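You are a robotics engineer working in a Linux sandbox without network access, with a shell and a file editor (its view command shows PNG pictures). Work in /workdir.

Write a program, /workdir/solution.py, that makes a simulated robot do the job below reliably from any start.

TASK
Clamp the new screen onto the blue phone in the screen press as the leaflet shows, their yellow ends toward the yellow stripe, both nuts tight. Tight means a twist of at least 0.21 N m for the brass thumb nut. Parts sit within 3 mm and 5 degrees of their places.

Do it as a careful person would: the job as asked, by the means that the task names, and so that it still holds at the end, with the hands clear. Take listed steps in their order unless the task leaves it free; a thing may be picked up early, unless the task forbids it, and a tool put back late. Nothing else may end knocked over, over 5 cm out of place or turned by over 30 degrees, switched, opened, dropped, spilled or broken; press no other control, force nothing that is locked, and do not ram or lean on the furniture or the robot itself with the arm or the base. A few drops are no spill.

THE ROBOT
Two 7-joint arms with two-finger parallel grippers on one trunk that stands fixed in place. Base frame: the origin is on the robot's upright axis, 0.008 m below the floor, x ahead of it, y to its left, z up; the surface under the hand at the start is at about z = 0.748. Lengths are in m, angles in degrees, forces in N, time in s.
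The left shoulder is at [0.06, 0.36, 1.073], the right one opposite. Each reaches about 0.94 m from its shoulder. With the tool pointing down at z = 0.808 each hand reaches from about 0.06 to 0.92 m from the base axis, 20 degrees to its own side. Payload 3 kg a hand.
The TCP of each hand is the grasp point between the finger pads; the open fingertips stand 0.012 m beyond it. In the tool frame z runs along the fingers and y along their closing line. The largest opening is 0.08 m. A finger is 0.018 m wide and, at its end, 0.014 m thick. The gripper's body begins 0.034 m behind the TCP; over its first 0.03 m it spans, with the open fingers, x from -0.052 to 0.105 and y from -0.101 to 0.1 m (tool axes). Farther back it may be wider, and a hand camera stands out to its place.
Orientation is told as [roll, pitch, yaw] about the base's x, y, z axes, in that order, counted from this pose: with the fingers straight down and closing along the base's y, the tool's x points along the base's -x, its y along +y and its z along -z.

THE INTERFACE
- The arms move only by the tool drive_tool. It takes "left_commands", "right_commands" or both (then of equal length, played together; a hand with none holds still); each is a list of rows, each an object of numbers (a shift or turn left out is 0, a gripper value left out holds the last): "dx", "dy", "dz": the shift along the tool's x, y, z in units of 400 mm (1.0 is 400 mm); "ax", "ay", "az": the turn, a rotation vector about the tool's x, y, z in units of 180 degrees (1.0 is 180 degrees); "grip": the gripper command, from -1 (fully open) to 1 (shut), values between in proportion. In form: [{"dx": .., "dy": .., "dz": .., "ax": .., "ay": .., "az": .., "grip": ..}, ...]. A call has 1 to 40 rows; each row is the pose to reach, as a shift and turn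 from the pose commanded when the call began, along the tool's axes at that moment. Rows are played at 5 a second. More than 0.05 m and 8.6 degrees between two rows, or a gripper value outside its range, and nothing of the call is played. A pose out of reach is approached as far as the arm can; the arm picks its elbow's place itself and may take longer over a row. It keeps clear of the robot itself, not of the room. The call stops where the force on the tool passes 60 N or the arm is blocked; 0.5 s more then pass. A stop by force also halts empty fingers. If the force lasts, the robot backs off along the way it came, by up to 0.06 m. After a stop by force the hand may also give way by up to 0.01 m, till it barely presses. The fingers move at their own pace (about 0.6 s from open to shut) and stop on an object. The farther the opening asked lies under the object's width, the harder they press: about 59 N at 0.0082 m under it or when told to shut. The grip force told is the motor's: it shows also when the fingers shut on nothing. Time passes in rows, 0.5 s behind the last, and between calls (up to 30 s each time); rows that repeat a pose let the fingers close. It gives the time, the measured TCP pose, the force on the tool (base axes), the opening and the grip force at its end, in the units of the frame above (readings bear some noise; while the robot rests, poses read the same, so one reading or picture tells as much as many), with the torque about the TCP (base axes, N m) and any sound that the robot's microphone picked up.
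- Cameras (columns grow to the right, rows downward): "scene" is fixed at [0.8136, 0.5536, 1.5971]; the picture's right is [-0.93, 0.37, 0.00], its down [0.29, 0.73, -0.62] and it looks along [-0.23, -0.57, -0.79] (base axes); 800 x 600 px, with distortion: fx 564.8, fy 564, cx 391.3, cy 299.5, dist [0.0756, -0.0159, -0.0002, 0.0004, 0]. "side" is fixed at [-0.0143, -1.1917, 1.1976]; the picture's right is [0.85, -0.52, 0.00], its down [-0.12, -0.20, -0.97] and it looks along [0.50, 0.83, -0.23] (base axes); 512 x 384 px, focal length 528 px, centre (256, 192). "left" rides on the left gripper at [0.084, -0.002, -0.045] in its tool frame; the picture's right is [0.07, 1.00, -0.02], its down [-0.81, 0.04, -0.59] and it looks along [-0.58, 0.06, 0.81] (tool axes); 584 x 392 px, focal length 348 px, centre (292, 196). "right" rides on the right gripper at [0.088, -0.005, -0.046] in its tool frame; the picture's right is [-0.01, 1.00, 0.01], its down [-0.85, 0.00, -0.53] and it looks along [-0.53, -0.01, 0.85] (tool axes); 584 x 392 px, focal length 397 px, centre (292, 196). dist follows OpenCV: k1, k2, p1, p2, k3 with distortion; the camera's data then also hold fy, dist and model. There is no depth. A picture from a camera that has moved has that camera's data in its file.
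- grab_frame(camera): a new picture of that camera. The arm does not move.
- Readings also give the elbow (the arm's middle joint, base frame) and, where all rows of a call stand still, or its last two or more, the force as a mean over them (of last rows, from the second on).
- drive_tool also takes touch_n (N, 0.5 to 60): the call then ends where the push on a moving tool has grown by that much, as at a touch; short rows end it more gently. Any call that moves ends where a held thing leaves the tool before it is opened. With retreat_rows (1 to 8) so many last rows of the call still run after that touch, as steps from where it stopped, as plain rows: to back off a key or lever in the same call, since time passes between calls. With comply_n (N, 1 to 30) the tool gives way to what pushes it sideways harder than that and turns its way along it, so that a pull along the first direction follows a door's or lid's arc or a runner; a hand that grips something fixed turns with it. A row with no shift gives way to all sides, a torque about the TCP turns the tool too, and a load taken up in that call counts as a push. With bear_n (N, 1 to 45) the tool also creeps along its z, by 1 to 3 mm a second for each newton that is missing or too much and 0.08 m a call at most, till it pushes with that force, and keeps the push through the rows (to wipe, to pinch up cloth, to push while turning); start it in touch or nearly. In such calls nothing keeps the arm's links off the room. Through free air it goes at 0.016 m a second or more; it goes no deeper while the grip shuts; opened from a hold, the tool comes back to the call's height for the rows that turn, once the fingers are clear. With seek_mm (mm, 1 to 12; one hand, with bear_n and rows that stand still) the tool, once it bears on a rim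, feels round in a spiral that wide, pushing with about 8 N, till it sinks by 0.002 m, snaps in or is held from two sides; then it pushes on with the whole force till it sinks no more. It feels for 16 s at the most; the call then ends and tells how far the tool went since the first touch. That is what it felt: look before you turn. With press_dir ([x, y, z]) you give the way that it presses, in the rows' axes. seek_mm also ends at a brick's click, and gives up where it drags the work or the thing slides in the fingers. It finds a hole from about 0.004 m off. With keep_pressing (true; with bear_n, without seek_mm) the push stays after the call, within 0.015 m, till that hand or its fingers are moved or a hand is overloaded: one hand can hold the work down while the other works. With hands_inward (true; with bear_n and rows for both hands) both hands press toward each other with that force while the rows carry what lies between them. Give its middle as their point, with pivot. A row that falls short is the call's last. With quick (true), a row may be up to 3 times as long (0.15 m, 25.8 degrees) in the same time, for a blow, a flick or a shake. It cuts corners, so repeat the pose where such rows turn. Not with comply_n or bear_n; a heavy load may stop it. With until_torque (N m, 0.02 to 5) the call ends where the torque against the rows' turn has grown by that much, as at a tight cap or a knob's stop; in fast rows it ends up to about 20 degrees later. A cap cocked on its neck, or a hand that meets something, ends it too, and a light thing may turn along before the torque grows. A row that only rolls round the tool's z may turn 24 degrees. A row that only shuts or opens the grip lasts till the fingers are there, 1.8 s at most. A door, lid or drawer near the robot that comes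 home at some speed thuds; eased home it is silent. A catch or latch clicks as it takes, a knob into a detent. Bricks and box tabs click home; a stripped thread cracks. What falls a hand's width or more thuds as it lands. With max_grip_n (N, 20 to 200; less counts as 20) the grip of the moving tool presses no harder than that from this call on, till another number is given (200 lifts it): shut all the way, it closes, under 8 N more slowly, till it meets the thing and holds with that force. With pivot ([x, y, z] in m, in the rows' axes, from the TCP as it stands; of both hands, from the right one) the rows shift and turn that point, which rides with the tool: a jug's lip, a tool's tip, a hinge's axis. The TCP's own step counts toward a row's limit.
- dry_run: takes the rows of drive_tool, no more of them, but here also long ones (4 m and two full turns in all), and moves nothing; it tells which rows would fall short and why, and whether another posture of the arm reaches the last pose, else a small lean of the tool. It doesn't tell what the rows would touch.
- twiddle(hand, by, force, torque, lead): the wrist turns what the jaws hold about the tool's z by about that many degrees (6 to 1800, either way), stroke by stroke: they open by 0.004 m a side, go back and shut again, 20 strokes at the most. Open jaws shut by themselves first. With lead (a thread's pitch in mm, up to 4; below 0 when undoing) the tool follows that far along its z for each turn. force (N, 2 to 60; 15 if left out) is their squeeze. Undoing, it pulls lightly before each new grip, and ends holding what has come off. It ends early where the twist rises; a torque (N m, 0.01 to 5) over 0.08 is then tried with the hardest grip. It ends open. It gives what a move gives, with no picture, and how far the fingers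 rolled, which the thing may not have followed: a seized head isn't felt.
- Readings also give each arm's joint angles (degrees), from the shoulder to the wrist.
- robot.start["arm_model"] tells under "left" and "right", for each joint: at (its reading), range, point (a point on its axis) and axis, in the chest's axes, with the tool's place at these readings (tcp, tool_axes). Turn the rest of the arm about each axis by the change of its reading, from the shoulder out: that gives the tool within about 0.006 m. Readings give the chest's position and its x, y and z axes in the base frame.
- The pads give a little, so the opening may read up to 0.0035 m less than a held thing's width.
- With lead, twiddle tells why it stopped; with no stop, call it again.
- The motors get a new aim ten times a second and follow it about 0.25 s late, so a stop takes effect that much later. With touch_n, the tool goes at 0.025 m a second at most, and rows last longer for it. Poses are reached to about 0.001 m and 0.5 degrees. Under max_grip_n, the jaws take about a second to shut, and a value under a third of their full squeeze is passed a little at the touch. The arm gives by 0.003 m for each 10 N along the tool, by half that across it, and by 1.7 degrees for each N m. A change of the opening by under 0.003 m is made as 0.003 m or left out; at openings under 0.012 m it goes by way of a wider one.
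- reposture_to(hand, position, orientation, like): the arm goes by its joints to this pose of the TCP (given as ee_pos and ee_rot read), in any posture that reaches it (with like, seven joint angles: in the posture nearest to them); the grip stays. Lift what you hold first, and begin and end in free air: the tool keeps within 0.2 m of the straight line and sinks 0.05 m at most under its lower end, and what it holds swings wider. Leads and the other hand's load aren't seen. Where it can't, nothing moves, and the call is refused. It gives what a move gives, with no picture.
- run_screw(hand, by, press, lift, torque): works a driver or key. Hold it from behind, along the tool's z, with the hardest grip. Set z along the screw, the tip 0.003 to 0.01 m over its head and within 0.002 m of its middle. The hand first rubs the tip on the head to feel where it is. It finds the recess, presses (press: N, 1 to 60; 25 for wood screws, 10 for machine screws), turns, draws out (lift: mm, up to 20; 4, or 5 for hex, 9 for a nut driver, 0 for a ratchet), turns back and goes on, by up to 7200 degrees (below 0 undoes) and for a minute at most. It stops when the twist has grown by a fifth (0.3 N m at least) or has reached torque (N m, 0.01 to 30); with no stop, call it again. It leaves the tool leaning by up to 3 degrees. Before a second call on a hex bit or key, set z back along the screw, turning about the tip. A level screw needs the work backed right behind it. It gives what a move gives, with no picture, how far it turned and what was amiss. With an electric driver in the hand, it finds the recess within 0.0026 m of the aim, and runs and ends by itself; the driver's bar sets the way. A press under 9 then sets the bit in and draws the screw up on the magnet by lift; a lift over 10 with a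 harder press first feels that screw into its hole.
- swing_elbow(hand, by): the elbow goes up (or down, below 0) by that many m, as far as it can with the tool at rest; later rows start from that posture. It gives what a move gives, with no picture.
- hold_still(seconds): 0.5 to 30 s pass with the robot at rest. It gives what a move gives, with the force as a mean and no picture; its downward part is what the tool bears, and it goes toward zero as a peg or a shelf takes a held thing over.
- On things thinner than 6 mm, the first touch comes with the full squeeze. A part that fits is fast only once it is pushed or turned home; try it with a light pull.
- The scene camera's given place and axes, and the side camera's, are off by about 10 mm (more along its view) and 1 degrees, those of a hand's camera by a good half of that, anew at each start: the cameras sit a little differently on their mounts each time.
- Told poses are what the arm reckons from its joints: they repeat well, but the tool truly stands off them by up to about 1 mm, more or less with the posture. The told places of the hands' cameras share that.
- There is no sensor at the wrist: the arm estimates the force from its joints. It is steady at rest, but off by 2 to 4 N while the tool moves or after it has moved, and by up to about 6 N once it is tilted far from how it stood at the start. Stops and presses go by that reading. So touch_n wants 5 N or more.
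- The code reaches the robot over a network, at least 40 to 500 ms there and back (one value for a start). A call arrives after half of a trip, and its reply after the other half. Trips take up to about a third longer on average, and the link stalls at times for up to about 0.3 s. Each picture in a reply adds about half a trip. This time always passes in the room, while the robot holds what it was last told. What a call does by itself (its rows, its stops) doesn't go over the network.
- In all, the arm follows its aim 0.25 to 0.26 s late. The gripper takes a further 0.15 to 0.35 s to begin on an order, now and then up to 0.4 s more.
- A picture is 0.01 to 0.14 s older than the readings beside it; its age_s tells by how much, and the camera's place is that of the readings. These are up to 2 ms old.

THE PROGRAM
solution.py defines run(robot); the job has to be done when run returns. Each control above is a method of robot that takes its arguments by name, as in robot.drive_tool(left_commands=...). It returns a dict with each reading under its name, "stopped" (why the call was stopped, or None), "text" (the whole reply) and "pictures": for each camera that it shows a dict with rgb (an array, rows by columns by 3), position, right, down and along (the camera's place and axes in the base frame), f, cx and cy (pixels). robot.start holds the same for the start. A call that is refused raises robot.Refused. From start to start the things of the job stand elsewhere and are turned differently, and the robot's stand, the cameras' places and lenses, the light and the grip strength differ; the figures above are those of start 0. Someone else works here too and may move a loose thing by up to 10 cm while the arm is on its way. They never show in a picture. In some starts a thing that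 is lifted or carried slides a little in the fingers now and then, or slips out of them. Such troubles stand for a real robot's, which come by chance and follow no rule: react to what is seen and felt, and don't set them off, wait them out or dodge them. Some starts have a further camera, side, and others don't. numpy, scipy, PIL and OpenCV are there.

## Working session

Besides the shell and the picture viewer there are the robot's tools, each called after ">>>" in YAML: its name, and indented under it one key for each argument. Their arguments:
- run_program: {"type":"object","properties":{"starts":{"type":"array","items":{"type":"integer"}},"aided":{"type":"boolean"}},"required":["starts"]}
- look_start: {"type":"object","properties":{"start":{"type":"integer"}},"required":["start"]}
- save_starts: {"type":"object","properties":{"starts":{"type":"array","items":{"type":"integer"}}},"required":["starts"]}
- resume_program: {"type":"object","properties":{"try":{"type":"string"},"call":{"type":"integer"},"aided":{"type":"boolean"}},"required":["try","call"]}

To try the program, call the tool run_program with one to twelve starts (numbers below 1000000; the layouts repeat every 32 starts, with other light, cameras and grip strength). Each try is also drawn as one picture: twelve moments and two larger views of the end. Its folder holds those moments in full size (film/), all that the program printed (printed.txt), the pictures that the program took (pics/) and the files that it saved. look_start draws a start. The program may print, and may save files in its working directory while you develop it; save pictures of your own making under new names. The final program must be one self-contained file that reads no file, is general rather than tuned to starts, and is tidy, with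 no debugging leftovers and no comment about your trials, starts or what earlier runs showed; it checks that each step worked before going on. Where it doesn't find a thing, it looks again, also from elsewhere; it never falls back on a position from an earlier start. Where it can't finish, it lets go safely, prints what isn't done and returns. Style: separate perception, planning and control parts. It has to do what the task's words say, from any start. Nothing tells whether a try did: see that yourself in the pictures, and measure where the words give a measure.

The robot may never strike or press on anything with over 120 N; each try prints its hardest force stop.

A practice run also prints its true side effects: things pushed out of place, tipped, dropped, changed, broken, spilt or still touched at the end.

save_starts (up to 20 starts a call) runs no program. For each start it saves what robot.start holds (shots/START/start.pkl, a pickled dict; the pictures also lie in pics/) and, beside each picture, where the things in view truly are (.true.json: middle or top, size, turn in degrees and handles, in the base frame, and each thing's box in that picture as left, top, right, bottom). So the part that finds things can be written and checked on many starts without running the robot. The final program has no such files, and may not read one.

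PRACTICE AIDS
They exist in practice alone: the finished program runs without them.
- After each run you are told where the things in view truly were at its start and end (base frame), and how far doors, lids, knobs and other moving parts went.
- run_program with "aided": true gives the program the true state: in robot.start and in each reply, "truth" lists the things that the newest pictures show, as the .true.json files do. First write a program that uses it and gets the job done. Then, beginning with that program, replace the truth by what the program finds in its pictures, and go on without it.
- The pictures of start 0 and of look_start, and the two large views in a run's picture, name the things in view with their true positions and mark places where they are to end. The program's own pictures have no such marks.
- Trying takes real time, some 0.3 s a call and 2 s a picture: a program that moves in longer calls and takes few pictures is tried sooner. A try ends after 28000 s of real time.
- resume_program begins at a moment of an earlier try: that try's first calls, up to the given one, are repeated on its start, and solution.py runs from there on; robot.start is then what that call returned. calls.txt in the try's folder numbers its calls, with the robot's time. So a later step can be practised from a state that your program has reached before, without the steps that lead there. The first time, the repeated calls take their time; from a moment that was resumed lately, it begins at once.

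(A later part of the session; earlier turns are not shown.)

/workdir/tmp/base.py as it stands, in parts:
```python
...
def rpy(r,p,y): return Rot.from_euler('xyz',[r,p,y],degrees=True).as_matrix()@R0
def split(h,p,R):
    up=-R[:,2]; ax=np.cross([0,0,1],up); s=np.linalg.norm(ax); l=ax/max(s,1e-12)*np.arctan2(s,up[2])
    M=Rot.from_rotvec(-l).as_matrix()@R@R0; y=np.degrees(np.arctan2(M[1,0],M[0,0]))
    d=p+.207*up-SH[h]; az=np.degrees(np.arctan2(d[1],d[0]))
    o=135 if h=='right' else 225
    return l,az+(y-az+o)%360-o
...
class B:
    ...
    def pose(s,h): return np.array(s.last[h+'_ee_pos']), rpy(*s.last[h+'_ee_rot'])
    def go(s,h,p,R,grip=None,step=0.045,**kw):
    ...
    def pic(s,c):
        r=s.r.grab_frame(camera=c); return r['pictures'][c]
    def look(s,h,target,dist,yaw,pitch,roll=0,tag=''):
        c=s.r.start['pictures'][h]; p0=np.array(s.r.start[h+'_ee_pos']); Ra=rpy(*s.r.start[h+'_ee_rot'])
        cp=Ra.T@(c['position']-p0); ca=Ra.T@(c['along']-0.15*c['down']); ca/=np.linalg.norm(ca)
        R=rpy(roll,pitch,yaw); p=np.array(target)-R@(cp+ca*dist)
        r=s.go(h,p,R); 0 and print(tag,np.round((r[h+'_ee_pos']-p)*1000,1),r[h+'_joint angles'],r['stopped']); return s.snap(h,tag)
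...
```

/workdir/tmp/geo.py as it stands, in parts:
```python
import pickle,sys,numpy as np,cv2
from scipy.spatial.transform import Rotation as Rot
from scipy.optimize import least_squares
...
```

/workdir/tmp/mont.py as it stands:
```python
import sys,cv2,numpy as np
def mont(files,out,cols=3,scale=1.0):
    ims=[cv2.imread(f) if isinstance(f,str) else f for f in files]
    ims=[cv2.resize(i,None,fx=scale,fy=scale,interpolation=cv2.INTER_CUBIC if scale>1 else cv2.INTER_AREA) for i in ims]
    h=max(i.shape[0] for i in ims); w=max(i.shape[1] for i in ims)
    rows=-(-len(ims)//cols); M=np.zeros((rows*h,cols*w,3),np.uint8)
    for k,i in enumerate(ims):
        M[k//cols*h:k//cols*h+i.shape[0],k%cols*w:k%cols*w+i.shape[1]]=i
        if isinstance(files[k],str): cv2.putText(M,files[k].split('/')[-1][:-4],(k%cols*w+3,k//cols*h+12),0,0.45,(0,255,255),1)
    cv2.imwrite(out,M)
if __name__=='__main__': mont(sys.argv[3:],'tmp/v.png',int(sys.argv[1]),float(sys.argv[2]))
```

View /workdir/tmp/v.png

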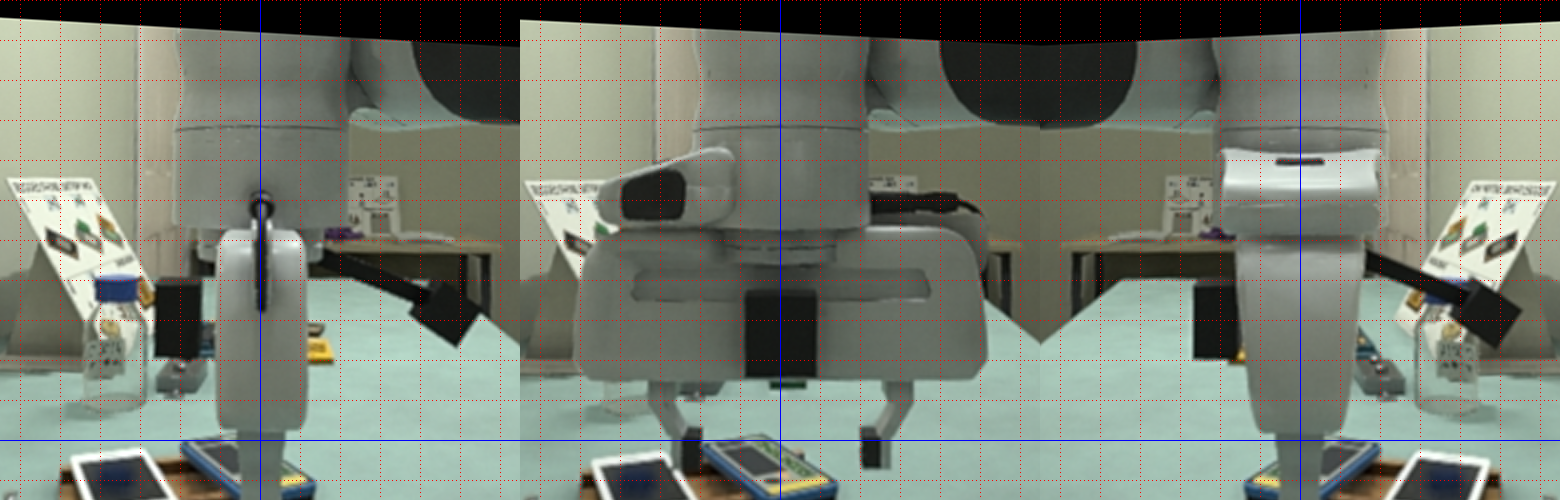

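```bash
cd /workdir; cat tmp/base.py > solution.py; cat >> solution.py <<'E'
def show(tag,r,name=None):
    print(tag,r['t'],r['right_ee_pos'],r['right_ee_rot'],'F',r['right_wrist_force'],'M',r['right_moment'],r['right_opening'],r['right_grip_force'],r['stopped'],[(t['centre'],t['yaw'],t['tilt']) for t in r.get('truth',[]) if name and name in t['name']],[l for l in r['text'].split('\n') if not l.startswith(('left_','right_','t:','chest','right joints'))])
def run(robot):
    b=B(robot); h='right'
    b.go('left',[0.4,0.5,1.05],rpy(0,0,0))
    R=rpy(0,0,118.3)
    b.go(h,[.492,.148,.85],R,grip=-.8); b.go(h,[.492,.148,.77],R); show('down',b.go(h,[.492,.148,.7465],R,touch_n=8))
    show('grip',b.go(h,b.pose(h)[0],R,grip=1,max_grip_n=40),'bar')
    b.go(h,[.492,.148,.85],R); R=rpy(0,0,86.09)
    b.go(h,[.705,-.1152,.85],R); show('over',b.go(h,[.705,-.1152,.815],R),'bar'); b.pic(h)
    show('in',b.go(h,[.705,-.1152,.78],R,touch_n=8),'bar')
    show('open',b.go(h,b.pose(h)[0],R,grip=-.6),'bar'); b.go(h,[.705,-.1152,.85],R)
    R=rpy(0,0,60); b.go(h,[.528,-.095,.85],R,grip=-.2); b.go(h,[.528,-.095,.77],R); show('down',b.go(h,[.528,-.095,.7475],R,touch_n=8))
    show('grip',b.go(h,b.pose(h)[0],R,grip=1,max_grip_n=30),'nut'); b.go(h,[.528,-.095,.85],R)
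    b.go(h,[.6978,-.2214,.85],R); show('over',b.go(h,[.6978,-.2214,.818],R),'nut'); b.pic('scene')
    show('on',b.go(h,[.6978,-.2214,.795],R,touch_n=6),'nut')
    b.last=robot.drive_tool(right_commands=[{}]*3,bear_n=6); show('bear',b.last,'nut')
    for by in (90,90,180,360,720,1800,1800):
        b.last=robot.twiddle(hand=h,by=by,force=20,torque=.3,lead=1.25); show('tw',b.last,'nut')
        if 'rises' in b.last['text'] or 'tight' in b.last['text']: break
    print(b.last['text'])
    b.go(h,[.6978,-.2214,.85],R,grip=-1); b.pic(h)
E
```

```text
(no output)
```

>>> run_program:
  starts: [21]
  aided: true

```text
start 21: the program ran to its end; ended at 301 s after 31 calls; force stops 0; side effects: none; picture: runs/007_start21/film.png
truly, at the start (base frame, m): corner stop middle [0.81, 0.228, 0.741], turned -120.0 degrees; corner stop middle [0.714, 0.076, 0.741], turned -59.0 degrees; corner stop middle [0.717, 0.178, 0.741], turned -79.0 degrees; corner stop middle [0.737, 0.26, 0.741], turned -79.0 degrees; screenless blue phone middle [0.563, -0.381, 0.755], turned -63.0 degrees; new white screen middle [0.654, -0.352, 0.753], turned -70.0 degrees; red press pad middle [0.286, -0.179, 0.737], turned 103.0 degrees; black pressure bar middle [0.493, 0.148, 0.737], turned -62.0 degrees; brass thumb nut middle [0.528, -0.095, 0.74], turned 172.0 degrees; brass thumb nut middle [0.63, 0.06, 0.74], turned -169.0 degrees; ribbed parts rest middle [0.609, -0.368, 0.742], turned -75.0 degrees; cleaning alcohol bottle middle [0.708, -0.627, 0.803], turned 40.0 degrees
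truly, at the end (base frame, m): corner stop middle [0.81, 0.228, 0.741], turned -120.0 degrees; corner stop middle [0.714, 0.076, 0.741], turned -59.0 degrees; corner stop middle [0.717, 0.178, 0.741], turned -79.0 degrees; corner stop middle [0.737, 0.26, 0.741], turned -79.0 degrees; screenless blue phone middle [0.563, -0.381, 0.755], turned -63.0 degrees; new white screen middle [0.654, -0.352, 0.753], turned -70.0 degrees; red press pad middle [0.286, -0.179, 0.737], turned 103.0 degrees; black pressure bar middle [0.704, -0.116, 0.778], turned -94.0 degrees; brass thumb nut middle [0.698, -0.222, 0.791], turned -81.0 degrees; brass thumb nut middle [0.63, 0.06, 0.74], turned -169.0 degrees; ribbed parts rest middle [0.609, -0.368, 0.742], turned -75.0 degrees; leaflet middle [0.89, -0.052, 0.857], turned -93.0 degrees
], 165.0, 0), ([0.63, 0.06, 0.74], -169.0, 0)] []
tw 47.9 [0.6982, -0.2215, 0.8015] [0.1, -0.1, -29.9] F [-1.9, -0.4, 1.0] M [0.11, -0.16, -0.11] 0.045 0.1 None [([0.698, -0.222, 0.798], 75.0, 0), ([0.63, 0.06, 0.74], -169.0, 0)] ['fingers rolled: 90.0', 'strokes: 2']
tw 56.6 [0.6981, -0.2215, 0.8011] [0.0, 0.0, -120.3] F [-0.1, -0.7, -0.2] M [0.12, 0.13, -0.1] 0.045 0.1 None [([0.698, -0.222, 0.798], -16.0, 0), ([0.63, 0.06, 0.74], -169.0, 0)] ['fingers rolled: 90.0', 'strokes: 2']
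tw 75.7 [0.6979, -0.2219, 0.8006] [-0.1, -0.1, -120.3] F [-0.4, -1.5, 0.7] M [0.22, 0.0, -0.08] 0.045 0.0 None [([0.698, -0.222, 0.797], 165.0, 0), ([0.63, 0.06, 0.74], -169.0, 0)] ['fingers rolled: 180.0', 'strokes: 2']
tw 116.7 [0.6978, -0.2221, 0.7988] [-0.5, -0.1, 59.1] F [-0.1, -0.6, 1.4] M [-0.01, 0.08, 0.03] 0.045 0.1 None [([0.698, -0.222, 0.796], 164.0, 0), ([0.63, 0.06, 0.74], -169.0, 0)] ['fingers rolled: 360.0', 'strokes: 4']
tw 174.0 [0.6985, -0.2213, 0.7967] [-0.5, -0.2, 57.7] F [0.0, -0.2, 0.3] M [0.07, 0.0, -0.06] 0.045 0.0 None [([0.698, -0.222, 0.793], 163.0, 0), ([0.63, 0.06, 0.74], -169.0, 0)] ['fingers rolled: 720.0', 'strokes: 6']
tw 229.2 [0.698, -0.2211, 0.7961] [-0.1, -0.7, -30.3] F [-2.2, 0.2, 0.6] M [0.02, -0.08, -0.06] 0.0454 0.0 the twist at the wrist rose to the torque asked for [([0.698, -0.222, 0.791], -71.0, 0), ([0.63, 0.06, 0.74], -169.0, 0)] ['fingers rolled: 683.0', 'strokes: 6', 'stopped: the twist at the wrist rose to the torque asked for']
tw 294.1 [0.6981, -0.2216, 0.7962] [0.2, 0.4, -119.2] F [-3.0, -0.5, -0.2] M [0.14, -0.29, -0.07] 0.0454 0.1 None [([0.698, -0.222, 0.791], -81.0, 0), ([0.63, 0.06, 0.74], -169.0, 0)] ['fingers rolled: 810.0', 'strokes: 6']
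t: 294.1
left_ee_pos: [0.3999, 0.4997, 1.0497]
left_ee_rot: [0.0, 0.0, 0.0]
left_wrist_force: [0.5, 0.5, 0.9]
left_mean force: [0.6, 0.55, 0.9]
left_moment: [-0.01, 0.28, -0.1]
left_opening: 0.0799
left_grip_force: 0.0
left_joint angles: [-6.8, -31.9, -14.9, 152.1, -9.1, 59.2, -14.8]
left_elbow: [-0.0409, 0.3691, 1.3831]
right_ee_pos: [0.6981, -0.2216, 0.7962]
right_ee_rot: [0.2, 0.4, -119.2]
right_wrist_force: [-3.0, -0.5, -0.2]
right_mean force: [-2.93, -0.52, -0.17]
right_moment: [0.14, -0.29, -0.07]
right_opening: 0.0454
right_grip_force: 0.1
right_joint angles: [32.2, 43.0, -21.4, 102.0, 23.5, 39.0, 116.8]
right_elbow: [0.3061, -0.2411, 1.2519]
chest position: [-0.0, 0.0003, 1.0728]
chest axes: [[1.0, 0.0, 0.0], [0.0, 1.0, 0.0], [0.0, 0.0, 1.0]]
fingers rolled: 810.0
strokes: 6
```

```bash
cd /workdir; d=$(ls -d runs/*_start21|tail -1); head -17 $d/printed.txt
```

```text
down 10.2 [0.4918, 0.1485, 0.7465] [0.0, -0.2, 118.3] F [-0.6, 1.0, -0.6] M [-0.1, 0.04, 0.01] 0.072 0.1 None [] []
grip 11.8 [0.492, 0.1484, 0.7466] [0.0, 0.1, 118.3] F [-0.9, -1.3, 1.2] M [0.2, 0.03, 0.0] 0.0515 38.7 None [([0.492, 0.148, 0.737], -62.0, 0)] []
over 18.2 [0.7042, -0.1152, 0.815] [0.1, 0.0, 86.0] F [-1.8, -0.2, -3.1] M [0.11, 0.0, -0.07] 0.0515 39.0 None [([0.704, -0.115, 0.806], -94.0, 0)] []
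in 21.4 [0.7052, -0.1147, 0.7868] [0.1, 0.0, 86.0] F [-0.5, 0.1, -2.3] M [0.01, -0.03, 0.01] 0.0515 39.1 stopped in row 1 (right hand): the force on the tool changed by as much as was asked; the commanded pose now lies on the row's line, as far along as the tool got [([0.705, -0.115, 0.778], -94.0, 0)] ["stopped in row 1 (right hand): the force on the tool changed by as much as was asked; the commanded pose now lies on the row's line, as far along as the tool got"]
open 23.8 [0.7057, -0.1158, 0.7868] [0.1, 0.0, 86.5] F [-1.0, 0.0, 0.2] M [0.06, -0.02, -0.04] 0.0644 0.1 None [([0.705, -0.115, 0.778], -93.0, 0)] []
down 30.0 [0.5281, -0.0963, 0.7463] [0.1, 0.3, 60.1] F [0.1, 0.4, 0.9] M [0.08, 0.05, -0.09] 0.0486 0.0 None [] []
grip 31.7 [0.5277, -0.096, 0.7464] [0.1, -0.5, 59.9] F [-0.5, 1.3, 1.8] M [-0.01, 0.05, -0.12] 0.0324 0.0 None [([0.528, -0.095, 0.74], 172.0, 0), ([0.63, 0.06, 0.74], -169.0, 0)] []
over 36.4 [0.6984, -0.2217, 0.8183] [-0.1, 0.1, 60.0] F [-0.4, -0.3, -1.7] M [0.05, 0.07, -0.11] 0.0292 30.6 None [([0.699, -0.221, 0.812], 172.0, 0), ([0.63, 0.06, 0.74], -169.0, 0)] []
on 38.8 [0.6982, -0.2218, 0.8049] [-0.1, 0.1, 60.0] F [0.8, -1.7, -4.7] M [0.08, -0.03, 0.02] 0.0288 27.9 stopped in row 1 (right hand): the force on the tool changed by as much as was asked; the commanded pose now lies on the row's line, as far along as the tool got [([0.698, -0.222, 0.799], 165.0, 0), ([0.63, 0.06, 0.74], -169.0, 0)] ["stopped in row 1 (right hand): the force on the tool changed by as much as was asked; the commanded pose now lies on the row's line, as far along as the tool got"]
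bear 40.3 [0.6984, -0.2215, 0.8048] [-0.1, 0.0, 60.0] F [-2.8, -0.9, 5.9] M [-0.09, 0.16, -0.01] 0.0288 27.6 None [([0.698, -0.222, 0.799], 165.0, 0), ([0.63, 0.06, 0.74], -169.0, 0)] []
tw 47.9 [0.6982, -0.2215, 0.8015] [0.1, -0.1, -29.9] F [-1.9, -0.4, 1.0] M [0.11, -0.16, -0.11] 0.045 0.1 None [([0.698, -0.222, 0.798], 75.0, 0), ([0.63, 0.06, 0.74], -169.0, 0)] ['fingers rolled: 90.0', 'strokes: 2']
tw 56.6 [0.6981, -0.2215, 0.8011] [0.0, 0.0, -120.3] F [-0.1, -0.7, -0.2] M [0.12, 0.13, -0.1] 0.045 0.1 None [([0.698, -0.222, 0.798], -16.0, 0), ([0.63, 0.06, 0.74], -169.0, 0)] ['fingers rolled: 90.0', 'strokes: 2']
tw 75.7 [0.6979, -0.2219, 0.8006] [-0.1, -0.1, -120.3] F [-0.4, -1.5, 0.7] M [0.22, 0.0, -0.08] 0.045 0.0 None [([0.698, -0.222, 0.797], 165.0, 0), ([0.63, 0.06, 0.74], -169.0, 0)] ['fingers rolled: 180.0', 'strokes: 2']
tw 116.7 [0.6978, -0.2221, 0.7988] [-0.5, -0.1, 59.1] F [-0.1, -0.6, 1.4] M [-0.01, 0.08, 0.03] 0.045 0.1 None [([0.698, -0.222, 0.796], 164.0, 0), ([0.63, 0.06, 0.74], -169.0, 0)] ['fingers rolled: 360.0', 'strokes: 4']
tw 174.0 [0.6985, -0.2213, 0.7967] [-0.5, -0.2, 57.7] F [0.0, -0.2, 0.3] M [0.07, 0.0, -0.06] 0.045 0.0 None [([0.698, -0.222, 0.793], 163.0, 0), ([0.63, 0.06, 0.74], -169.0, 0)] ['fingers rolled: 720.0', 'strokes: 6']
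tw 229.2 [0.698, -0.2211, 0.7961] [-0.1, -0.7, -30.3] F [-2.2, 0.2, 0.6] M [0.02, -0.08, -0.06] 0.0454 0.0 the twist at the wrist rose to the torque asked for [([0.698, -0.222, 0.791], -71.0, 0), ([0.63, 0.06, 0.74], -169.0, 0)] ['fingers rolled: 683.0', 'strokes: 6', 'stopped: the twist at the wrist rose to the torque asked for']
tw 294.1 [0.6981, -0.2216, 0.7962] [0.2, 0.4, -119.2] F [-3.0, -0.5, -0.2] M [0.14, -0.29, -0.07] 0.0454 0.1 None [([0.698, -0.222, 0.791], -81.0, 0), ([0.63, 0.06, 0.74], -169.0, 0)] ['fingers rolled: 810.0', 'strokes: 6']
```

```bash
cd /workdir; mkdir -p src; cat > src/00_head.py <<'E'
"""Clamp the new screen onto the phone in the screen press.

The leaflet's order: four corner stops onto their pins, then phone, screen and
pad between the stops, the bar over the studs, and two thumb nuts, done up.

The file has six parts: geometry, the shapes of the things, perception,
planning, control, and the job itself. A pose is a 4 x 4 matrix in the base
frame; lengths are in metres and angles in degrees unless marked otherwise.
"""
import itertools
from dataclasses import dataclass, field

import cv2
import numpy as np
from numpy.linalg import inv, norm
from scipy.ndimage import gaussian_filter1d
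from scipy.spatial.transform import Rotation

MM = 0.001
SIDES = ("left", "right")


class Setback(Exception):
    """A step did not work; it may be tried again after a new look."""


class Unfinished(Exception):
    """The job can't be taken any further."""


# =============================================================================
# Geometry
# =============================================================================

UP = np.array([0.0, 0.0, 1.0])
FINGERS_DOWN = np.diag([-1.0, 1.0, -1.0, 1.0])


def shift(x=0.0, y=0.0, z=0.0):
    pose = np.eye(4)
    pose[:3, 3] = x, y, z
    return pose


def turn(x=0.0, y=0.0, z=0.0):
    """The turn with this rotation vector."""
    pose = np.eye(4)
    pose[:3, :3] = cv2.Rodrigues(np.radians([float(x), float(y), float(z)]))[0]
    return pose


def scaling(factor):
    return np.diag([factor, factor, factor, 1.0])


def motion(six):
    """A shift in millimetres and a turn in degrees, as one pose."""
    pose = turn(*six[3:6])
    pose[:3, 3] = np.multiply(six[:3], MM)
    return pose


def carry(pose, points):
    """Points carried by one pose, or by each pose of a stack."""
    return points @ np.swapaxes(pose[..., :3, :3], -1, -2) + pose[..., None, :3, 3]


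def place_of(pose):
    return pose[..., :3, 3]


def yaw_of(pose):
    return np.degrees(np.arctan2(pose[1, 0], pose[0, 0]))


def tilt_of(pose):
    return np.degrees(np.arccos(np.clip(pose[..., 2, 2], -1, 1)))


def distance(one, other):
    return norm(place_of(one) - place_of(other), axis=-1)


def angle_between(one, other):
    trace = (one[..., :3, :3] * other[..., :3, :3]).sum(axis=(-1, -2))
    return np.degrees(np.arccos(np.clip((trace - 1) / 2, -1, 1)))


def wrap(angle, middle=0.0):
    return middle + (angle - middle + 180) % 360 - 180


def unit(vectors):
    return vectors / np.maximum(norm(vectors, axis=-1, keepdims=True), 1e-12)


def dot(one, other):
    return (one * other).sum(axis=-1)


def blend(one, other, share):
    """The pose that lies this share of the shortest way from one to the other."""
    step = Rotation.from_matrix(one[:3, :3].T @ other[:3, :3]).as_rotvec(degrees=True)
    pose = one @ turn(*(step * share))
    pose[:3, 3] = place_of(one) + share * (place_of(other) - place_of(one))
    return pose


def lean_and_yaw(tool):
    """Split a tool's orientation into a lean from upright (about x, y) and a yaw."""
    axis = np.cross(UP, -tool[:3, 2])
    lean = unit(axis)[:2] * np.degrees(np.arctan2(norm(axis), -tool[2, 2]))
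    return lean, yaw_of(turn(*-lean) @ tool @ FINGERS_DOWN)


def tool_pose(place, lean=(0.0, 0.0), yaw=0.0):
    return shift(*place) @ turn(*lean) @ turn(z=yaw) @ FINGERS_DOWN


E
cat > src/10_shapes.py <<'E'
# =============================================================================
# Shapes of the things, in millimetres at nominal size
#
# The kit's true size is measured on the press. A part's frame lies in the
# middle of its underside; yellow ends point along +x.
# =============================================================================

def rectangle(x0, x1, y0, y1):
    return np.array([(x0, y0), (x1, y0), (x1, y1), (x0, y1)], float)


def circle(radius, x=0.0, y=0.0, corners=20):
    angles = np.linspace(0, 2 * np.pi, corners, endpoint=False)
    return np.c_[x + radius * np.cos(angles), y + radius * np.sin(angles)]


def rounded(half_length, half_width, radius):
    return np.vstack([circle(radius, i * (half_length - radius), j * (half_width - radius), 12)
                      for i in (-1, 1) for j in (-1, 1)])


def at_height(outline, z):
    return np.c_[outline, np.full(len(outline), float(z))] * MM


def prism(outline, bottom, top):
    return np.vstack([at_height(outline, bottom), at_height(outline, top)])


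class Mark:
    """A figure on a top face, as points along its anticlockwise outline.

    The figure stands out from its ground in the named colour channel.
    """

    def __init__(self, outline, z, channel, spacing=3.0, corner_gap=0.0):
        corners = at_height(outline, z)
        points, tangents = [], []
        for start, end in zip(corners, np.roll(corners, -1, axis=0)):
            tangent = unit(end - start)
            length = norm(end - start) / MM - 2 * corner_gap
            count = max(1, round(length / spacing))
            steps = corner_gap + (np.arange(count) + 0.5) * length / count
            points += [start + tangent * step * MM for step in steps]
            tangents += [tangent] * count
        self.points, self.tangents, self.channel = np.array(points), np.array(tangents), channel


@dataclass(eq=False)
class Shape:
    name: str
    solids: list                                # convex pieces, as their corners
    channel: str = None                         # the one that shows the silhouette
    marks: list = field(default_factory=list)
    twins: tuple = (0,)                         # turns about z that change nothing

    def __post_init__(self):
        self.corners = np.vstack(self.solids)
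        self.size = np.ptp(self.corners, axis=0)
        self.middle = (self.corners.min(axis=0) + self.corners.max(axis=0)) / 2


PLATE_HEIGHT, PIN_TOP, BOSS_TOP, STUD_TOP, STUD_X = 16.0, 9.5, 21.2, 43.3, 99.5
REST_HEIGHT = 18.3
STOP_SEAT_X, STOP_SEAT_Y = 61.46, 28.3
PIN_PLACES = [(i * x, j * y) for x, y in ((70.96, 19.68), (52.85, 37.8))
              for i in (-1, 1) for j in (-1, 1)]
ARROW_X, STRIPE_X = 47.6, 115.5

PRESS = Shape(
    "screen press",
    [prism(rectangle(-124.5, 124.5, -64, 64), -PLATE_HEIGHT, 0),
     prism(rectangle(-143, 143, -12, 12), -PLATE_HEIGHT, -8)]
    + [prism(circle(2.5, x, y), 0, PIN_TOP) for x, y in PIN_PLACES]
    + [prism(circle(radius, x), 0, top) for x in (-STUD_X, STUD_X)
       for radius, top in ((11, BOSS_TOP), (4, STUD_TOP))],
    marks=[Mark(rectangle(110.55, 120.5, -57.5, 57.5), 0, "yellow", corner_gap=1),
           Mark([(42.65, -10.3), (57.55, 0), (42.65, 10.3)], 0, "yellow", 1.5, 2),
           Mark(rectangle(-62.1, 62.1, -28.9, 28.9), 0, "line", corner_gap=9)])

STOP_ARM = np.array([(x, y, z) for x in (-15.7, 15.7) for y, z in
                     ((15.7, 0), (15.7, 16), (3.7, 16), (1.3, 12), (1.3, 0))]) * MM
STOP = Shape(
    "corner stop", [STOP_ARM, STOP_ARM[:, [1, 0, 2]]], "red",
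    [Mark(circle(3, -8.6, 9.5, 10), 16, "hole"), Mark(circle(3, 9.5, -8.6, 10), 16, "hole")])

PHONE = Shape(
    "phone", [prism(rounded(62, 29, 8), 0, 8)], None,
    [Mark(rectangle(47.1, 56.4, -21.8, 21.8), 8.2, "yellow", corner_gap=1),
     Mark(rectangle(-56.9, 56.9, -23.55, 23.55), 8.2, "light", 4, 6),
     Mark(rectangle(-38.5, 24.1, -20.5, 6.6), 8.2, "dark", 4, 2)])

SCREEN = Shape(
    "screen", [prism(rounded(62, 29, 8), 0, 3)], "white",
    [Mark(rectangle(54.5, 60.3, -16.2, 16.2), 3.2, "yellow", 2, 1),
     Mark(rectangle(-44.6, 44.6, -24.2, 24.2), 3.2, "dark", 3, 2)])

PAD = Shape("press pad", [prism(rounded(61, 28, 8), 0, 10)], "red", twins=(0, 180))

BAR = Shape(
    "pressure bar", [prism(rectangle(-116.3, 116.3, -24, 24), 0, 10)], "dark",
    [Mark(circle(5, x, 0, 10), 10, "hole") for x in (-STUD_X, STUD_X)], twins=(0, 180))

NUT = Shape(
    "thumb nut", [prism(circle(13.9, corners=24), 0, 15)], "brass",
    [Mark(circle(4.2, corners=16), 15, "hole")], twins=tuple(range(0, 360, 15)))

BOTTLE_CAP = Shape("bottle", [prism(circle(23), 122, 142)], "blue")
POT_LID = Shape("cotton bud pot", [prism(circle(37, corners=28), 85, 95)], "brass")
TALL_RADIUS = 37 * MM

LEAFLET = Shape(
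    "leaflet",
    [np.array([(x, y, z) for x in (-210, 210) for y, z in ((0, 1), (-170, 265))]) * MM], "paper")


@dataclass(eq=False)
class Thing:
    shape: Shape
    pose: np.ndarray
    scale: float = 1.0
    support: float = 1.0        # the share of its edges that the pictures confirm

    @property
    def model(self):
        """The map from the shape's coordinates to the base frame."""
        return self.pose @ scaling(self.scale)

    @property
    def middle(self):
        return carry(self.model, self.shape.middle)[0]

    def at(self, pose):
        return Thing(self.shape, pose, self.scale)


E
cat > src/20_vision.py <<'E'
# =============================================================================
# Perception: cameras and the fitting of shapes to pictures
# =============================================================================

def finger_solids(opening):
    """Tips and shanks of both fingers, as convex pieces in the tool frame."""
    tip = [(x, y, z) for x in (-9, 9) for y in (0, 14) for z in (-7, 12)]
    shank = [(x, y, z) for x in (-10.5, 10.5)
             for y, z in ((5, -7), (14, 5), (26, -18), (26, -34), (12, -34))]
    return [(np.array(piece) * MM + (0, opening / 2, 0)) * (1, side, 1)
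            for piece in (tip, shank) for side in (-1, 1)]


def told_camera_pose(picture):
    axes = np.column_stack([picture["right"], picture["down"], picture["along"]])
    pose = shift(*picture["position"])
    pose[:3, :3] = Rotation.from_matrix(axes).as_matrix()
    return pose


class HandCamera:
    """A camera's told mount, and how far the camera and its arm truly stand off."""

    def __init__(self, picture, tool):
        self.told_mount = inv(tool) @ told_camera_pose(picture)
        self.mount_error = np.eye(4)
        self.arm_error = np.eye(4)

    @property
    def mount(self):
        return self.told_mount @ self.mount_error


def ridges(grey):
    return cv2.morphologyEx(grey, cv2.MORPH_BLACKHAT, np.ones((5, 5), np.uint8))


def without_print(grey):
    return cv2.morphologyEx(cv2.blur(grey, (3, 3)), cv2.MORPH_CLOSE, np.ones((7, 7), np.uint8))


CHANNELS = {
    "red": lambda r, g, b: 150 * (r - g) / (r + g + 30),
    "brass": lambda r, g, b: 120 * (r - b) / (r + b + 30),
    "blue": lambda r, g, b: 150 * (b - g) / (b + g + 30),
    "yellow": lambda r, g, b: 0.25 * (r + g) - 0.5 * b,
    "white": lambda r, g, b: 0.5 * (r + b),
    "light": lambda r, g, b: 0.5 * (r + g),
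    "dark": lambda r, g, b: -g,
    "hole": lambda r, g, b: -r,
    "line": lambda r, g, b: ridges((r + g + b) / 3),
    "paper": lambda r, g, b: without_print(2 * r - g),
}


class View:
    """One picture of a hand camera."""

    def __init__(self, picture, camera, opening):
        self.rgb = np.asarray(picture["rgb"], np.uint8)
        self.camera, self.opening = camera, opening
        self.told = told_camera_pose(picture)
        self.focal = np.array([picture["f"], picture.get("fy", picture["f"])])
        self.centre = np.array([picture["cx"], picture["cy"]]) - 0.5
        self.channels = {}

    @property
    def pose(self):
        return self.camera.arm_error @ self.told @ self.camera.mount_error

    def channel(self, name):
        if name not in self.channels:
            self.channels[name] = CHANNELS[name](*cv2.split(self.rgb.astype(np.float32)))
        return self.channels[name]

    def pixels(self, points):
        """Where points in the camera's own frame show."""
        return points[..., :2] / np.maximum(points[..., 2:], 0.005) * self.focal + self.centre

    def project(self, points):
        return self.pixels(carry(inv(self.pose), points))

    def cast(self, pixels, z):
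        """Where the rays through these pixels meet the level z."""
        pose = self.pose
        rays = np.c_[(pixels - self.centre) / self.focal, np.ones(len(pixels))] @ pose[:3, :3].T
        return place_of(pose) + rays * (z - pose[2, 3]) / np.minimum(rays[:, 2:], -0.01)

    def shows(self, pixels):
        """Which pixels lie in the picture and beside the hand's own fingers."""
        height, width = self.rgb.shape[:2]
        shown = ((pixels > 3) & (pixels < (width - 4, height - 4))).all(axis=1)
        to_camera = inv(self.camera.mount)
        for solid in finger_solids(self.opening):
            shown &= ~covered(pixels, self.pixels(carry(to_camera, solid)), 6)
        return shown


def hull_of(pixels):
    """Indices of the convex hull's corners, and the outward normal of each side."""
    order = cv2.convexHull(pixels.astype(np.float32), returnPoints=False)[:, 0]
    sides = unit(pixels[np.roll(order, -1)] - pixels[order])
    return order, np.c_[sides[:, 1], -sides[:, 0]]


def covered(pixels, corners, margin=0.0):
    """Which pixels lie within a margin of the convex hull of these corners."""
    order, normals = hull_of(corners)
    return (pixels @ normals.T - dot(corners[order], normals) <= margin).all(axis=1)


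def silhouette(view, shape, to_camera, spacing=4.0):
    """Model points along the shape's outline in a view, with outward pixel normals."""
    images = [view.pixels(carry(to_camera, solid)) for solid in shape.solids]
    all_points, all_normals = [], []
    for solid, image in zip(shape.solids, images):
        order, normals = hull_of(image)
        following = np.roll(order, -1)
        lengths = norm(image[following] - image[order], axis=1)
        ends = np.cumsum(lengths)
        count = int(np.clip(ends[-1] / spacing, 36, 120))
        steps = (np.arange(count) + 0.5) * ends[-1] / count
        side = np.searchsorted(ends, steps)
        share = ((ends[side] - steps) / np.maximum(lengths[side], 1e-9))[:, None]
        points = solid[order[side]] * share + solid[following[side]] * (1 - share)
        outside = view.pixels(carry(to_camera, points)) + 2 * normals[side]
        free = np.ones(count, bool)
        for other in images:
            if other is not image:
                free &= ~covered(outside, other)
        all_points.append(points[free])
        all_normals.append(normals[side][free])
    return np.vstack(all_points), np.vstack(all_normals)


def expected_edges(view, shape, to_camera):
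    """Yield (channel, model points, outward pixel normals) for the edges in view."""
    if shape.channel:
        yield (shape.channel, *silhouette(view, shape, to_camera))
    for mark in shape.marks:
        points = carry(to_camera, mark.points)
        if dot(unit(points.mean(axis=0)), unit(to_camera[:3, 2])) < -0.25:
            ahead = carry(to_camera, mark.points + 0.1 * MM * mark.tangents)
            along = unit(view.pixels(ahead) - view.pixels(points))
            yield mark.channel, mark.points, np.c_[-along[:, 1], along[:, 0]]


def search_edges(view, channel, pixels, normals, reach):
    """How far along each normal the best edge lies, and whether there is one."""
    steps = np.arange(-reach - 2.5, reach + 2.6, 0.5)
    lines = (pixels[:, None] + normals[:, None] * steps[:, None]).astype(np.float32)
    profiles = cv2.remap(view.channel(channel), lines[..., 0], lines[..., 1],
                         cv2.INTER_LINEAR, borderMode=cv2.BORDER_REPLICATE)
    if channel == "line":
        strength = -8 * gaussian_filter1d(profiles, 1.7, axis=1, order=2)
    else:
        strength = -2 * gaussian_filter1d(profiles, 1.5, axis=1, order=1)
    before, here, after = strength[:, 3:-5], strength[:, 4:-4], strength[:, 5:-3]
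    steps = steps[4:-4]
    peaks = (here > before) & (here >= after) & (here > 2.5)
    best = (peaks * here / (1 + (steps / reach) ** 2)).argmax(axis=1)
    chosen = np.arange(len(best)), best
    bend = np.minimum(before[chosen] - 2 * here[chosen] + after[chosen], -1e-6)
    fraction = np.clip(0.25 * (before[chosen] - after[chosen]) / bend, -0.5, 0.5)
    return steps[best] + fraction, peaks[chosen]


class EdgeMatch:
    """The edges that a picture has near those expected of a shape."""

    def __init__(self, view, shape, to_camera, reach):
        self.view = view
        self.expected = self.shown = 0
        rows = [np.zeros((0, 7))]
        for channel, points, normals in expected_edges(view, shape, to_camera):
            pixels = view.pixels(carry(to_camera, points))
            shown = view.shows(pixels)
            self.expected += len(shown)
            self.shown += shown.sum()
            if shown.any():
                points, pixels, normals = points[shown], pixels[shown], normals[shown]
                offsets, found = search_edges(view, channel, pixels, normals, reach)
                rows.append(np.c_[points, pixels + normals * offsets[:, None], normals][found])
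        self.points, self.edges, self.normals = np.split(np.vstack(rows), [3, 5], axis=1)

    def misses(self, to_camera):
        return dot(self.view.pixels(carry(to_camera, self.points)) - self.edges, self.normals)

    def hits(self, to_camera, tolerance=1.2):
        return (abs(self.misses(to_camera)) < tolerance).sum()


def fit_edges(shape, views, placements, spread, reaches, start=None):
    """Find the parameters at which a shape's edges lie on those of the pictures.

    placements(parameters) gives the map from the shape to each view's camera.
    The parameters are expected within their spread of zero. Each reach (in
    pixels) is one round of edge search and robust Gauss-Newton steps. Returns
    the parameters and, per view, the counts of edge points hit, shown and in all.
    """
    spread = np.asarray(spread, float)
    values = np.zeros(len(spread)) if start is None else np.array(start, float)

    def misses(matches, values):
        return np.concatenate([m.misses(p) for m, p in zip(matches, placements(values))])

    for reach in reaches:
        matches = [EdgeMatch(v, shape, p, reach) for v, p in zip(views, placements(values))]
        miss = misses(matches, values)
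        slopes = np.column_stack([(misses(matches, values + 1e-3 * nudge) - miss) / 1e-3
                                  for nudge in np.diag(spread)])
        step = np.zeros(len(spread))
        for width in np.array([1, 0.5, 0.25, 0.25]) * reach:
            weighted = slopes.T / (1 + ((miss + slopes @ step) / width) ** 2)
            step = -np.linalg.solve(weighted @ slopes + np.eye(len(spread)),
                                    weighted @ miss + values / spread)
        values = values + step * spread
    counts = [(m.hits(p), m.shown, m.expected) for m, p in zip(matches, placements(values))]
    return values, np.array(counts, float)


LYING_FLAT = (15, 15, 0.3, 0.05, 0.05, 20)
AT_ANY_HEIGHT = (15, 15, 15, 0.3, 0.3, 20)
ANY_WAY = (15, 15, 15, 20, 20, 20)


def fit_thing(thing, views, spread=LYING_FLAT, reaches=(7, 4, 2, 2), least_shown=0.4):
    """The thing, moved to where the pictures show it best."""
    to_cameras = np.array([inv(view.pose) for view in views])
    to_middle = shift(*thing.middle)

    def moved(values):
        return to_middle @ motion(values) @ inv(to_middle) @ thing.pose

    values, counts = fit_edges(
        thing.shape, views, lambda values: to_cameras @ moved(values) @ scaling(thing.scale),
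        spread, reaches)
    hits, shown, expected = counts.T
    support = hits.sum() / max(shown.sum(), least_shown * expected.max(), 1)
    return Thing(thing.shape, moved(values), thing.scale, support)


E
cat > src/25_find.py <<'E'
# =============================================================================
# Perception: finding the things
# =============================================================================

def colour_masks(view, colour):
    """A strict and a lenient mask, or more, of the pixels of one colour."""
    r, g, b = cv2.split(cv2.GaussianBlur(view.rgb.astype(np.float32), (0, 0), 0.8))
    if colour == "red":
        return [(r - g > share * r + 4) & (r > b) for share in (0.4, 0.22)]
    if colour == "yellow":
        return [(g - b > share * g + 4) & (g > 0.62 * r) & (r > 0.95 * g) for share in (0.5, 0.27)]
    if colour == "wood":
        return [(r - b > share * r + 4) & (g > 0.55 * r) & (r > g) for share in (0.4, 0.25)]
    if colour == "blue":
        return [(b - g > share * b + 3) & (b > r) for share in (0.25, 0.12)]
    return [g < share * np.median(g) for share in (0.35, 0.5, 0.65, 0.8)]


def blobs(view, colour, least_area=25):
    """The pixel outlines of the patches of one colour."""
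    for mask in colour_masks(view, colour):
        mask = cv2.morphologyEx(mask.astype(np.uint8), cv2.MORPH_OPEN, np.ones((3, 3), np.uint8))
        for outline in cv2.findContours(mask, cv2.RETR_LIST, cv2.CHAIN_APPROX_NONE)[0]:
            if -cv2.contourArea(outline, oriented=True) >= least_area:
                yield outline[:, 0].astype(float)


@dataclass
class Patch:
    """The tightest rectangle round a blob that is cast onto a level."""
    middle: np.ndarray
    length: float
    width: float
    yaw: float
    area: float

    @classmethod
    def of(cls, points):
        flat = (points[:, :2] / MM).astype(np.float32)
        middle, (one, other), yaw = cv2.minAreaRect(flat)
        return cls(np.array(middle) * MM, max(one, other) * MM, min(one, other) * MM,
                   yaw + 90 * (other > one), cv2.contourArea(flat) * MM * MM)

    def pose(self, z, yaw=0.0):
        return shift(*self.middle, z) @ turn(z=self.yaw + yaw)


def press_guesses(view, z):
    """Presses suggested by a small yellow arrow that lies before a yellow stripe."""
    outlines = [view.cast(blob, z) for blob in blobs(view, "yellow")]
    patches = [Patch.of(outline) for outline in outlines]
    stripes = [p for p in patches if 30 * MM < p.length < 150 * MM and p.width < 17 * MM]
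    for outline, patch in zip(outlines, patches):
        if 50 * MM * MM < patch.area < 260 * MM * MM and patch.length < 30 * MM:
            arrow = outline[:, :2].mean(axis=0)
            for stripe in stripes:
                across = turn(z=stripe.yaw)[:2, 1]
                gap = dot(stripe.middle - arrow, across)
                scale = abs(gap) / ((STRIPE_X - ARROW_X) * MM)
                if 0.75 < scale < 1.3 and norm(stripe.middle - arrow) < 1.3 * abs(gap):
                    pose = shift(*arrow, z) @ turn(z=stripe.yaw + 90 * np.sign(gap))
                    yield Thing(PRESS, pose @ shift(x=-ARROW_X * MM * scale), scale)


def find_press(view, z):
    """The press as one view shows it if its plate lies at z, or None."""
    fits = [fit_thing(guess, [view], (15, 15, 8, 0.5, 0.5, 10), least_shown=0.6)
            for guess in press_guesses(view, z)]
    return max((fit for fit in fits if fit.support > 0.5),
               key=lambda fit: fit.support, default=None)


def calibrate_on_press(views, z):
    """Find the press, and with it how the cameras truly sit; z is its rough height.

    Landmarks from single views give a first solution, which the edges of all
    views then refine. The cameras are corrected in place.
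    """
    sightings = [(view, find_press(view, z)) for view in views]
    sightings = [(view, press) for view, press in sightings if press]
    if not sightings:
        return None
    typical = np.median([press.middle for _, press in sightings], axis=0)
    first = min((press for _, press in sightings), key=lambda p: norm(p.middle - typical))
    sightings = [(v, p) for v, p in sightings if distance(p.pose, first.pose) < 0.08]
    views = [view for view, _ in sightings]
    cameras = list(dict.fromkeys(view.camera for view in views))
    level = shift(*place_of(first.pose)) @ turn(z=yaw_of(first.pose))
    spread = np.array([30, 30, 20, 10, 0.1] + [5, 5, 5, 0.6, 0.6, 0.6, 0.1, 0.1, 0.1] * len(cameras))

    def adopt(values):
        for camera, own in zip(cameras, values[5:].reshape(-1, 9)):
            camera.mount_error, camera.arm_error = motion(own[:6]), shift(*own[6:] * MM)
        return Thing(PRESS, level @ motion([*values[:3], 0, 0, values[3]]), 1 + values[4])

    def placements(values):
        model = adopt(values).model
        return [inv(view.pose) @ model for view in views]

    landmarks = np.array([(0, 0, 0), (ARROW_X, 0, 0), (STRIPE_X, 55, 0), (STRIPE_X, -55, 0)]) * MM
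    seen = np.array([view.project(carry(press.model, landmarks)) for view, press in sightings])

    def landmark_misses(values):
        shown = [v.pixels(carry(p, landmarks)) for v, p in zip(views, placements(values))]
        return np.r_[(shown - seen).ravel(), values / spread]

    rough = least_squares(landmark_misses, np.zeros(len(spread)), x_scale=spread, loss="soft_l1")
    values, counts = fit_edges(PRESS, views, placements, spread, (4, 2, 2), rough.x)
    press = adopt(values)
    press.support = counts[:, 0].sum() / counts[:, 1].sum()
    return press


E
sed -i 's/^from scipy.spatial.transform/from scipy.optimize import least_squares\nfrom scipy.spatial.transform/' src/00_head.py
cat > tmp/lib.py <<'E'
import glob,sys,pickle,json,time,types
sys.path.insert(0,'/workdir/tmp')
from mont import mont
for _f in sorted(glob.glob('/workdir/src/[0-8]*.py')): exec(compile(open(_f).read(),_f,'exec'))
np.set_printoptions(precision=3,suppress=True,linewidth=200)
def rpose(d,h):
    T=shift(*d[h+'_ee_pos']); T[:3,:3]=Rotation.from_euler('xyz',d[h+'_ee_rot'],degrees=True).as_matrix(); return T@FINGERS_DOWN
def draw(view,things,k=1):
    im=cv2.resize(view.rgb[...,::-1],None,fx=k,fy=k,interpolation=cv2.INTER_CUBIC)
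    for t in things:
        tc=inv(view.pose)@t.model
        for ch,P,n in expected_edges(view,t.shape,tc):
            u=view.pixels(carry(tc,P)); sh=view.shows(u); o,f=search_edges(view,ch,u.clip(-100,900),n,2)
            for p,s,g in zip(u,sh,f&(abs(o)<1.2)):
                if abs(p).max()<2000: cv2.circle(im,tuple(int(round(a)) for a in (p+.5)*k-.5),0 if k<2 else 1,(255,0,0) if not s else (0,255,0) if g else (0,0,255),-1)
    return im
E
cat > tmp/p1.py <<'E'
from lib import *
for s in range(32):
    d=pickle.load(open(f'shots/{s}/start.pkl','rb')); o=[]
    for h in SIDES:
        assert 'dist' not in d['pictures'][h]
        c=HandCamera(d['pictures'][h],rpose(d,h)); v=View(d['pictures'][h],c,.08); t=time.time(); p=find_press(v,.756)
        m=c.told_mount; edge=np.degrees(np.arctan2(-m[0,2],m[2,2])+np.arctan(196/v.focal[0]))
        o+=[(m[:3,3]*1000).round(0), round(edge), p and (place_of(p.pose)[:2].round(3).tolist(),round(yaw_of(p.pose)),float(round(p.scale,2)),float(round(p.support,2)))]
    print(s,*o)
E
python3 tmp/p1.py
```

```text
0 [ 84.  -4. -45.] 65 ([0.812, -0.007], 102, 0.93, 0.77) [ 87.  -6. -47.] 58 None
1 [ 83.  -6. -43.] 64 ([0.757, -0.052], 84, 0.93, 0.8) [ 91.  -2. -45.] 58 None
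2 [ 86.   3. -46.] 60 ([0.799, 0.07], 83, 1.03, 0.71) [ 94.   1. -48.] 59 None
3 [ 91.  -5. -42.] 62 ([0.779, 0.113], 84, 1.04, 0.74) [ 93.  -1. -47.] 61 None
4 [ 86.  -8. -44.] 65 ([0.741, 0.048], 83, 1.0, 0.79) [ 86.   3. -42.] 60 ([0.753, 0.043], 85, 1.04, 0.58)
5 [ 91.   1. -48.] 62 ([0.811, 0.056], 85, 1.05, 0.65) [ 85.   7. -44.] 63 ([0.803, 0.056], 84, 1.04, 0.62)
6 [ 86.  -8. -44.] 61 ([0.745, -0.102], 90, 1.08, 0.68) [ 87.  -6. -48.] 64 ([0.752, -0.088], 90, 1.07, 0.54)
7 [ 91.  -5. -47.] 65 ([0.786, -0.129], 86, 1.01, 0.64) [ 89.  -2. -47.] 59 ([0.803, -0.124], 87, 1.02, 0.69)
8 [ 91.  -4. -42.] 59 ([0.732, -0.023], 84, 1.0, 0.6) [ 85.  -4. -42.] 67 ([0.732, -0.011], 85, 1.01, 0.63)
9 [ 84.   0. -41.] 64 ([0.82, -0.085], 80, 1.01, 0.84) [ 86.  -3. -47.] 66 ([0.815, -0.076], 81, 0.98, 0.63)
10 [ 87.   1. -48.] 60 ([0.806, -0.092], 88, 0.95, 0.69) [ 91.  -4. -45.] 67 ([0.807, -0.107], 86, 0.97, 0.54)
11 [ 86.  -8. -45.] 66 ([0.755, -0.062], 92, 0.91, 0.71) [ 91.   4. -46.] 65 ([0.755, -0.063], 92, 0.93, 0.61)
12 [ 89.  -4. -46.] 68 ([0.802, 0.057], 103, 1.03, 0.71) [ 86.   4. -42.] 60 None
13 [ 91.   2. -41.] 63 ([0.827, -0.003], 93, 1.09, 0.7) [ 88.  -2. -42.] 67 ([0.806, 0.006], 92, 1.05, 0.58)
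14 [ 85.  -8. -43.] 57 ([0.735, -0.071], 85, 1.07, 0.68) [ 90.   1. -43.] 60 None
15 [ 89.   1. -47.] 59 ([0.74, 0.038], 98, 0.97, 0.71) [ 83.   4. -45.] 69 ([0.748, 0.026], 98, 1.0, 0.55)
16 [ 91.  -3. -44.] 63 ([0.781, 0.07], 100, 0.95, 0.72) [ 86.  -1. -45.] 63 None
17 [ 92.  -5. -44.] 61 ([0.753, 0.084], 91, 0.9, 0.73) [ 86.   3. -47.] 64 ([0.756, 0.078], 92, 0.91, 0.54)
18 [ 87.  -4. -47.] 61 ([0.784, -0.031], 83, 1.03, 0.75) [ 89.  -7. -43.] 66 None
19 [ 86.   3. -47.] 63 ([0.816, 0.042], 105, 1.08, 0.57) [ 86.  -3. -47.] 56 None
20 [ 94.  -7. -48.] 63 ([0.826, 0.038], 104, 0.96, 0.71) [ 86.   6. -48.] 63 ([0.827, 0.043], 104, 0.97, 0.59)
21 [ 88.  -5. -46.] 61 ([0.703, -0.109], 86, 1.03, 0.92) [ 82.  -2. -43.] 57 None
22 [ 87.   4. -44.] 59 ([0.834, -0.071], 100, 0.93, 0.67) [ 88.   4. -42.] 56 ([0.848, -0.067], 100, 0.95, 0.58)
23 [ 93.   3. -46.] 67 ([0.806, 0.056], 97, 0.96, 0.75) [ 85.  -1. -45.] 57 None
24 [ 90.  -2. -45.] 60 ([0.816, 0.03], 104, 1.04, 0.68) [ 85.   0. -46.] 58 ([0.814, 0.011], 103, 1.03, 0.66)
25 [ 89.  -8. -44.] 60 ([0.78, -0.014], 82, 0.95, 0.75) [ 85.   3. -43.] 56 None
26 [ 88.   1. -44.] 61 ([0.705, 0.08], 87, 0.99, 0.81) [ 91.  -1. -47.] 59 None
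27 [ 91.  -7. -46.] 62 ([0.727, -0.065], 84, 1.01, 0.81) [ 87.  -6. -45.] 56 ([0.719, -0.06], 85, 0.99, 0.61)
28 [ 92.  -2. -43.] 64 ([0.761, -0.118], 80, 1.03, 0.74) [ 86.  -6. -47.] 66 ([0.756, -0.107], 80, 0.97, 0.64)
29 [ 88.  -3. -45.] 65 ([0.758, 0.175], 100, 0.94, 0.63) [ 87.   0. -46.] 60 None
30 [ 92.  -7. -47.] 61 ([0.791, -0.041], 100, 1.07, 0.71) [ 89.  -3. -42.] 60 None
31 [ 90.  -1. -41.] 64 ([0.788, -0.043], 100, 0.98, 0.74) [ 90.  -5. -43.] 66 ([0.775, -0.064], 101, 0.99, 0.58)
```

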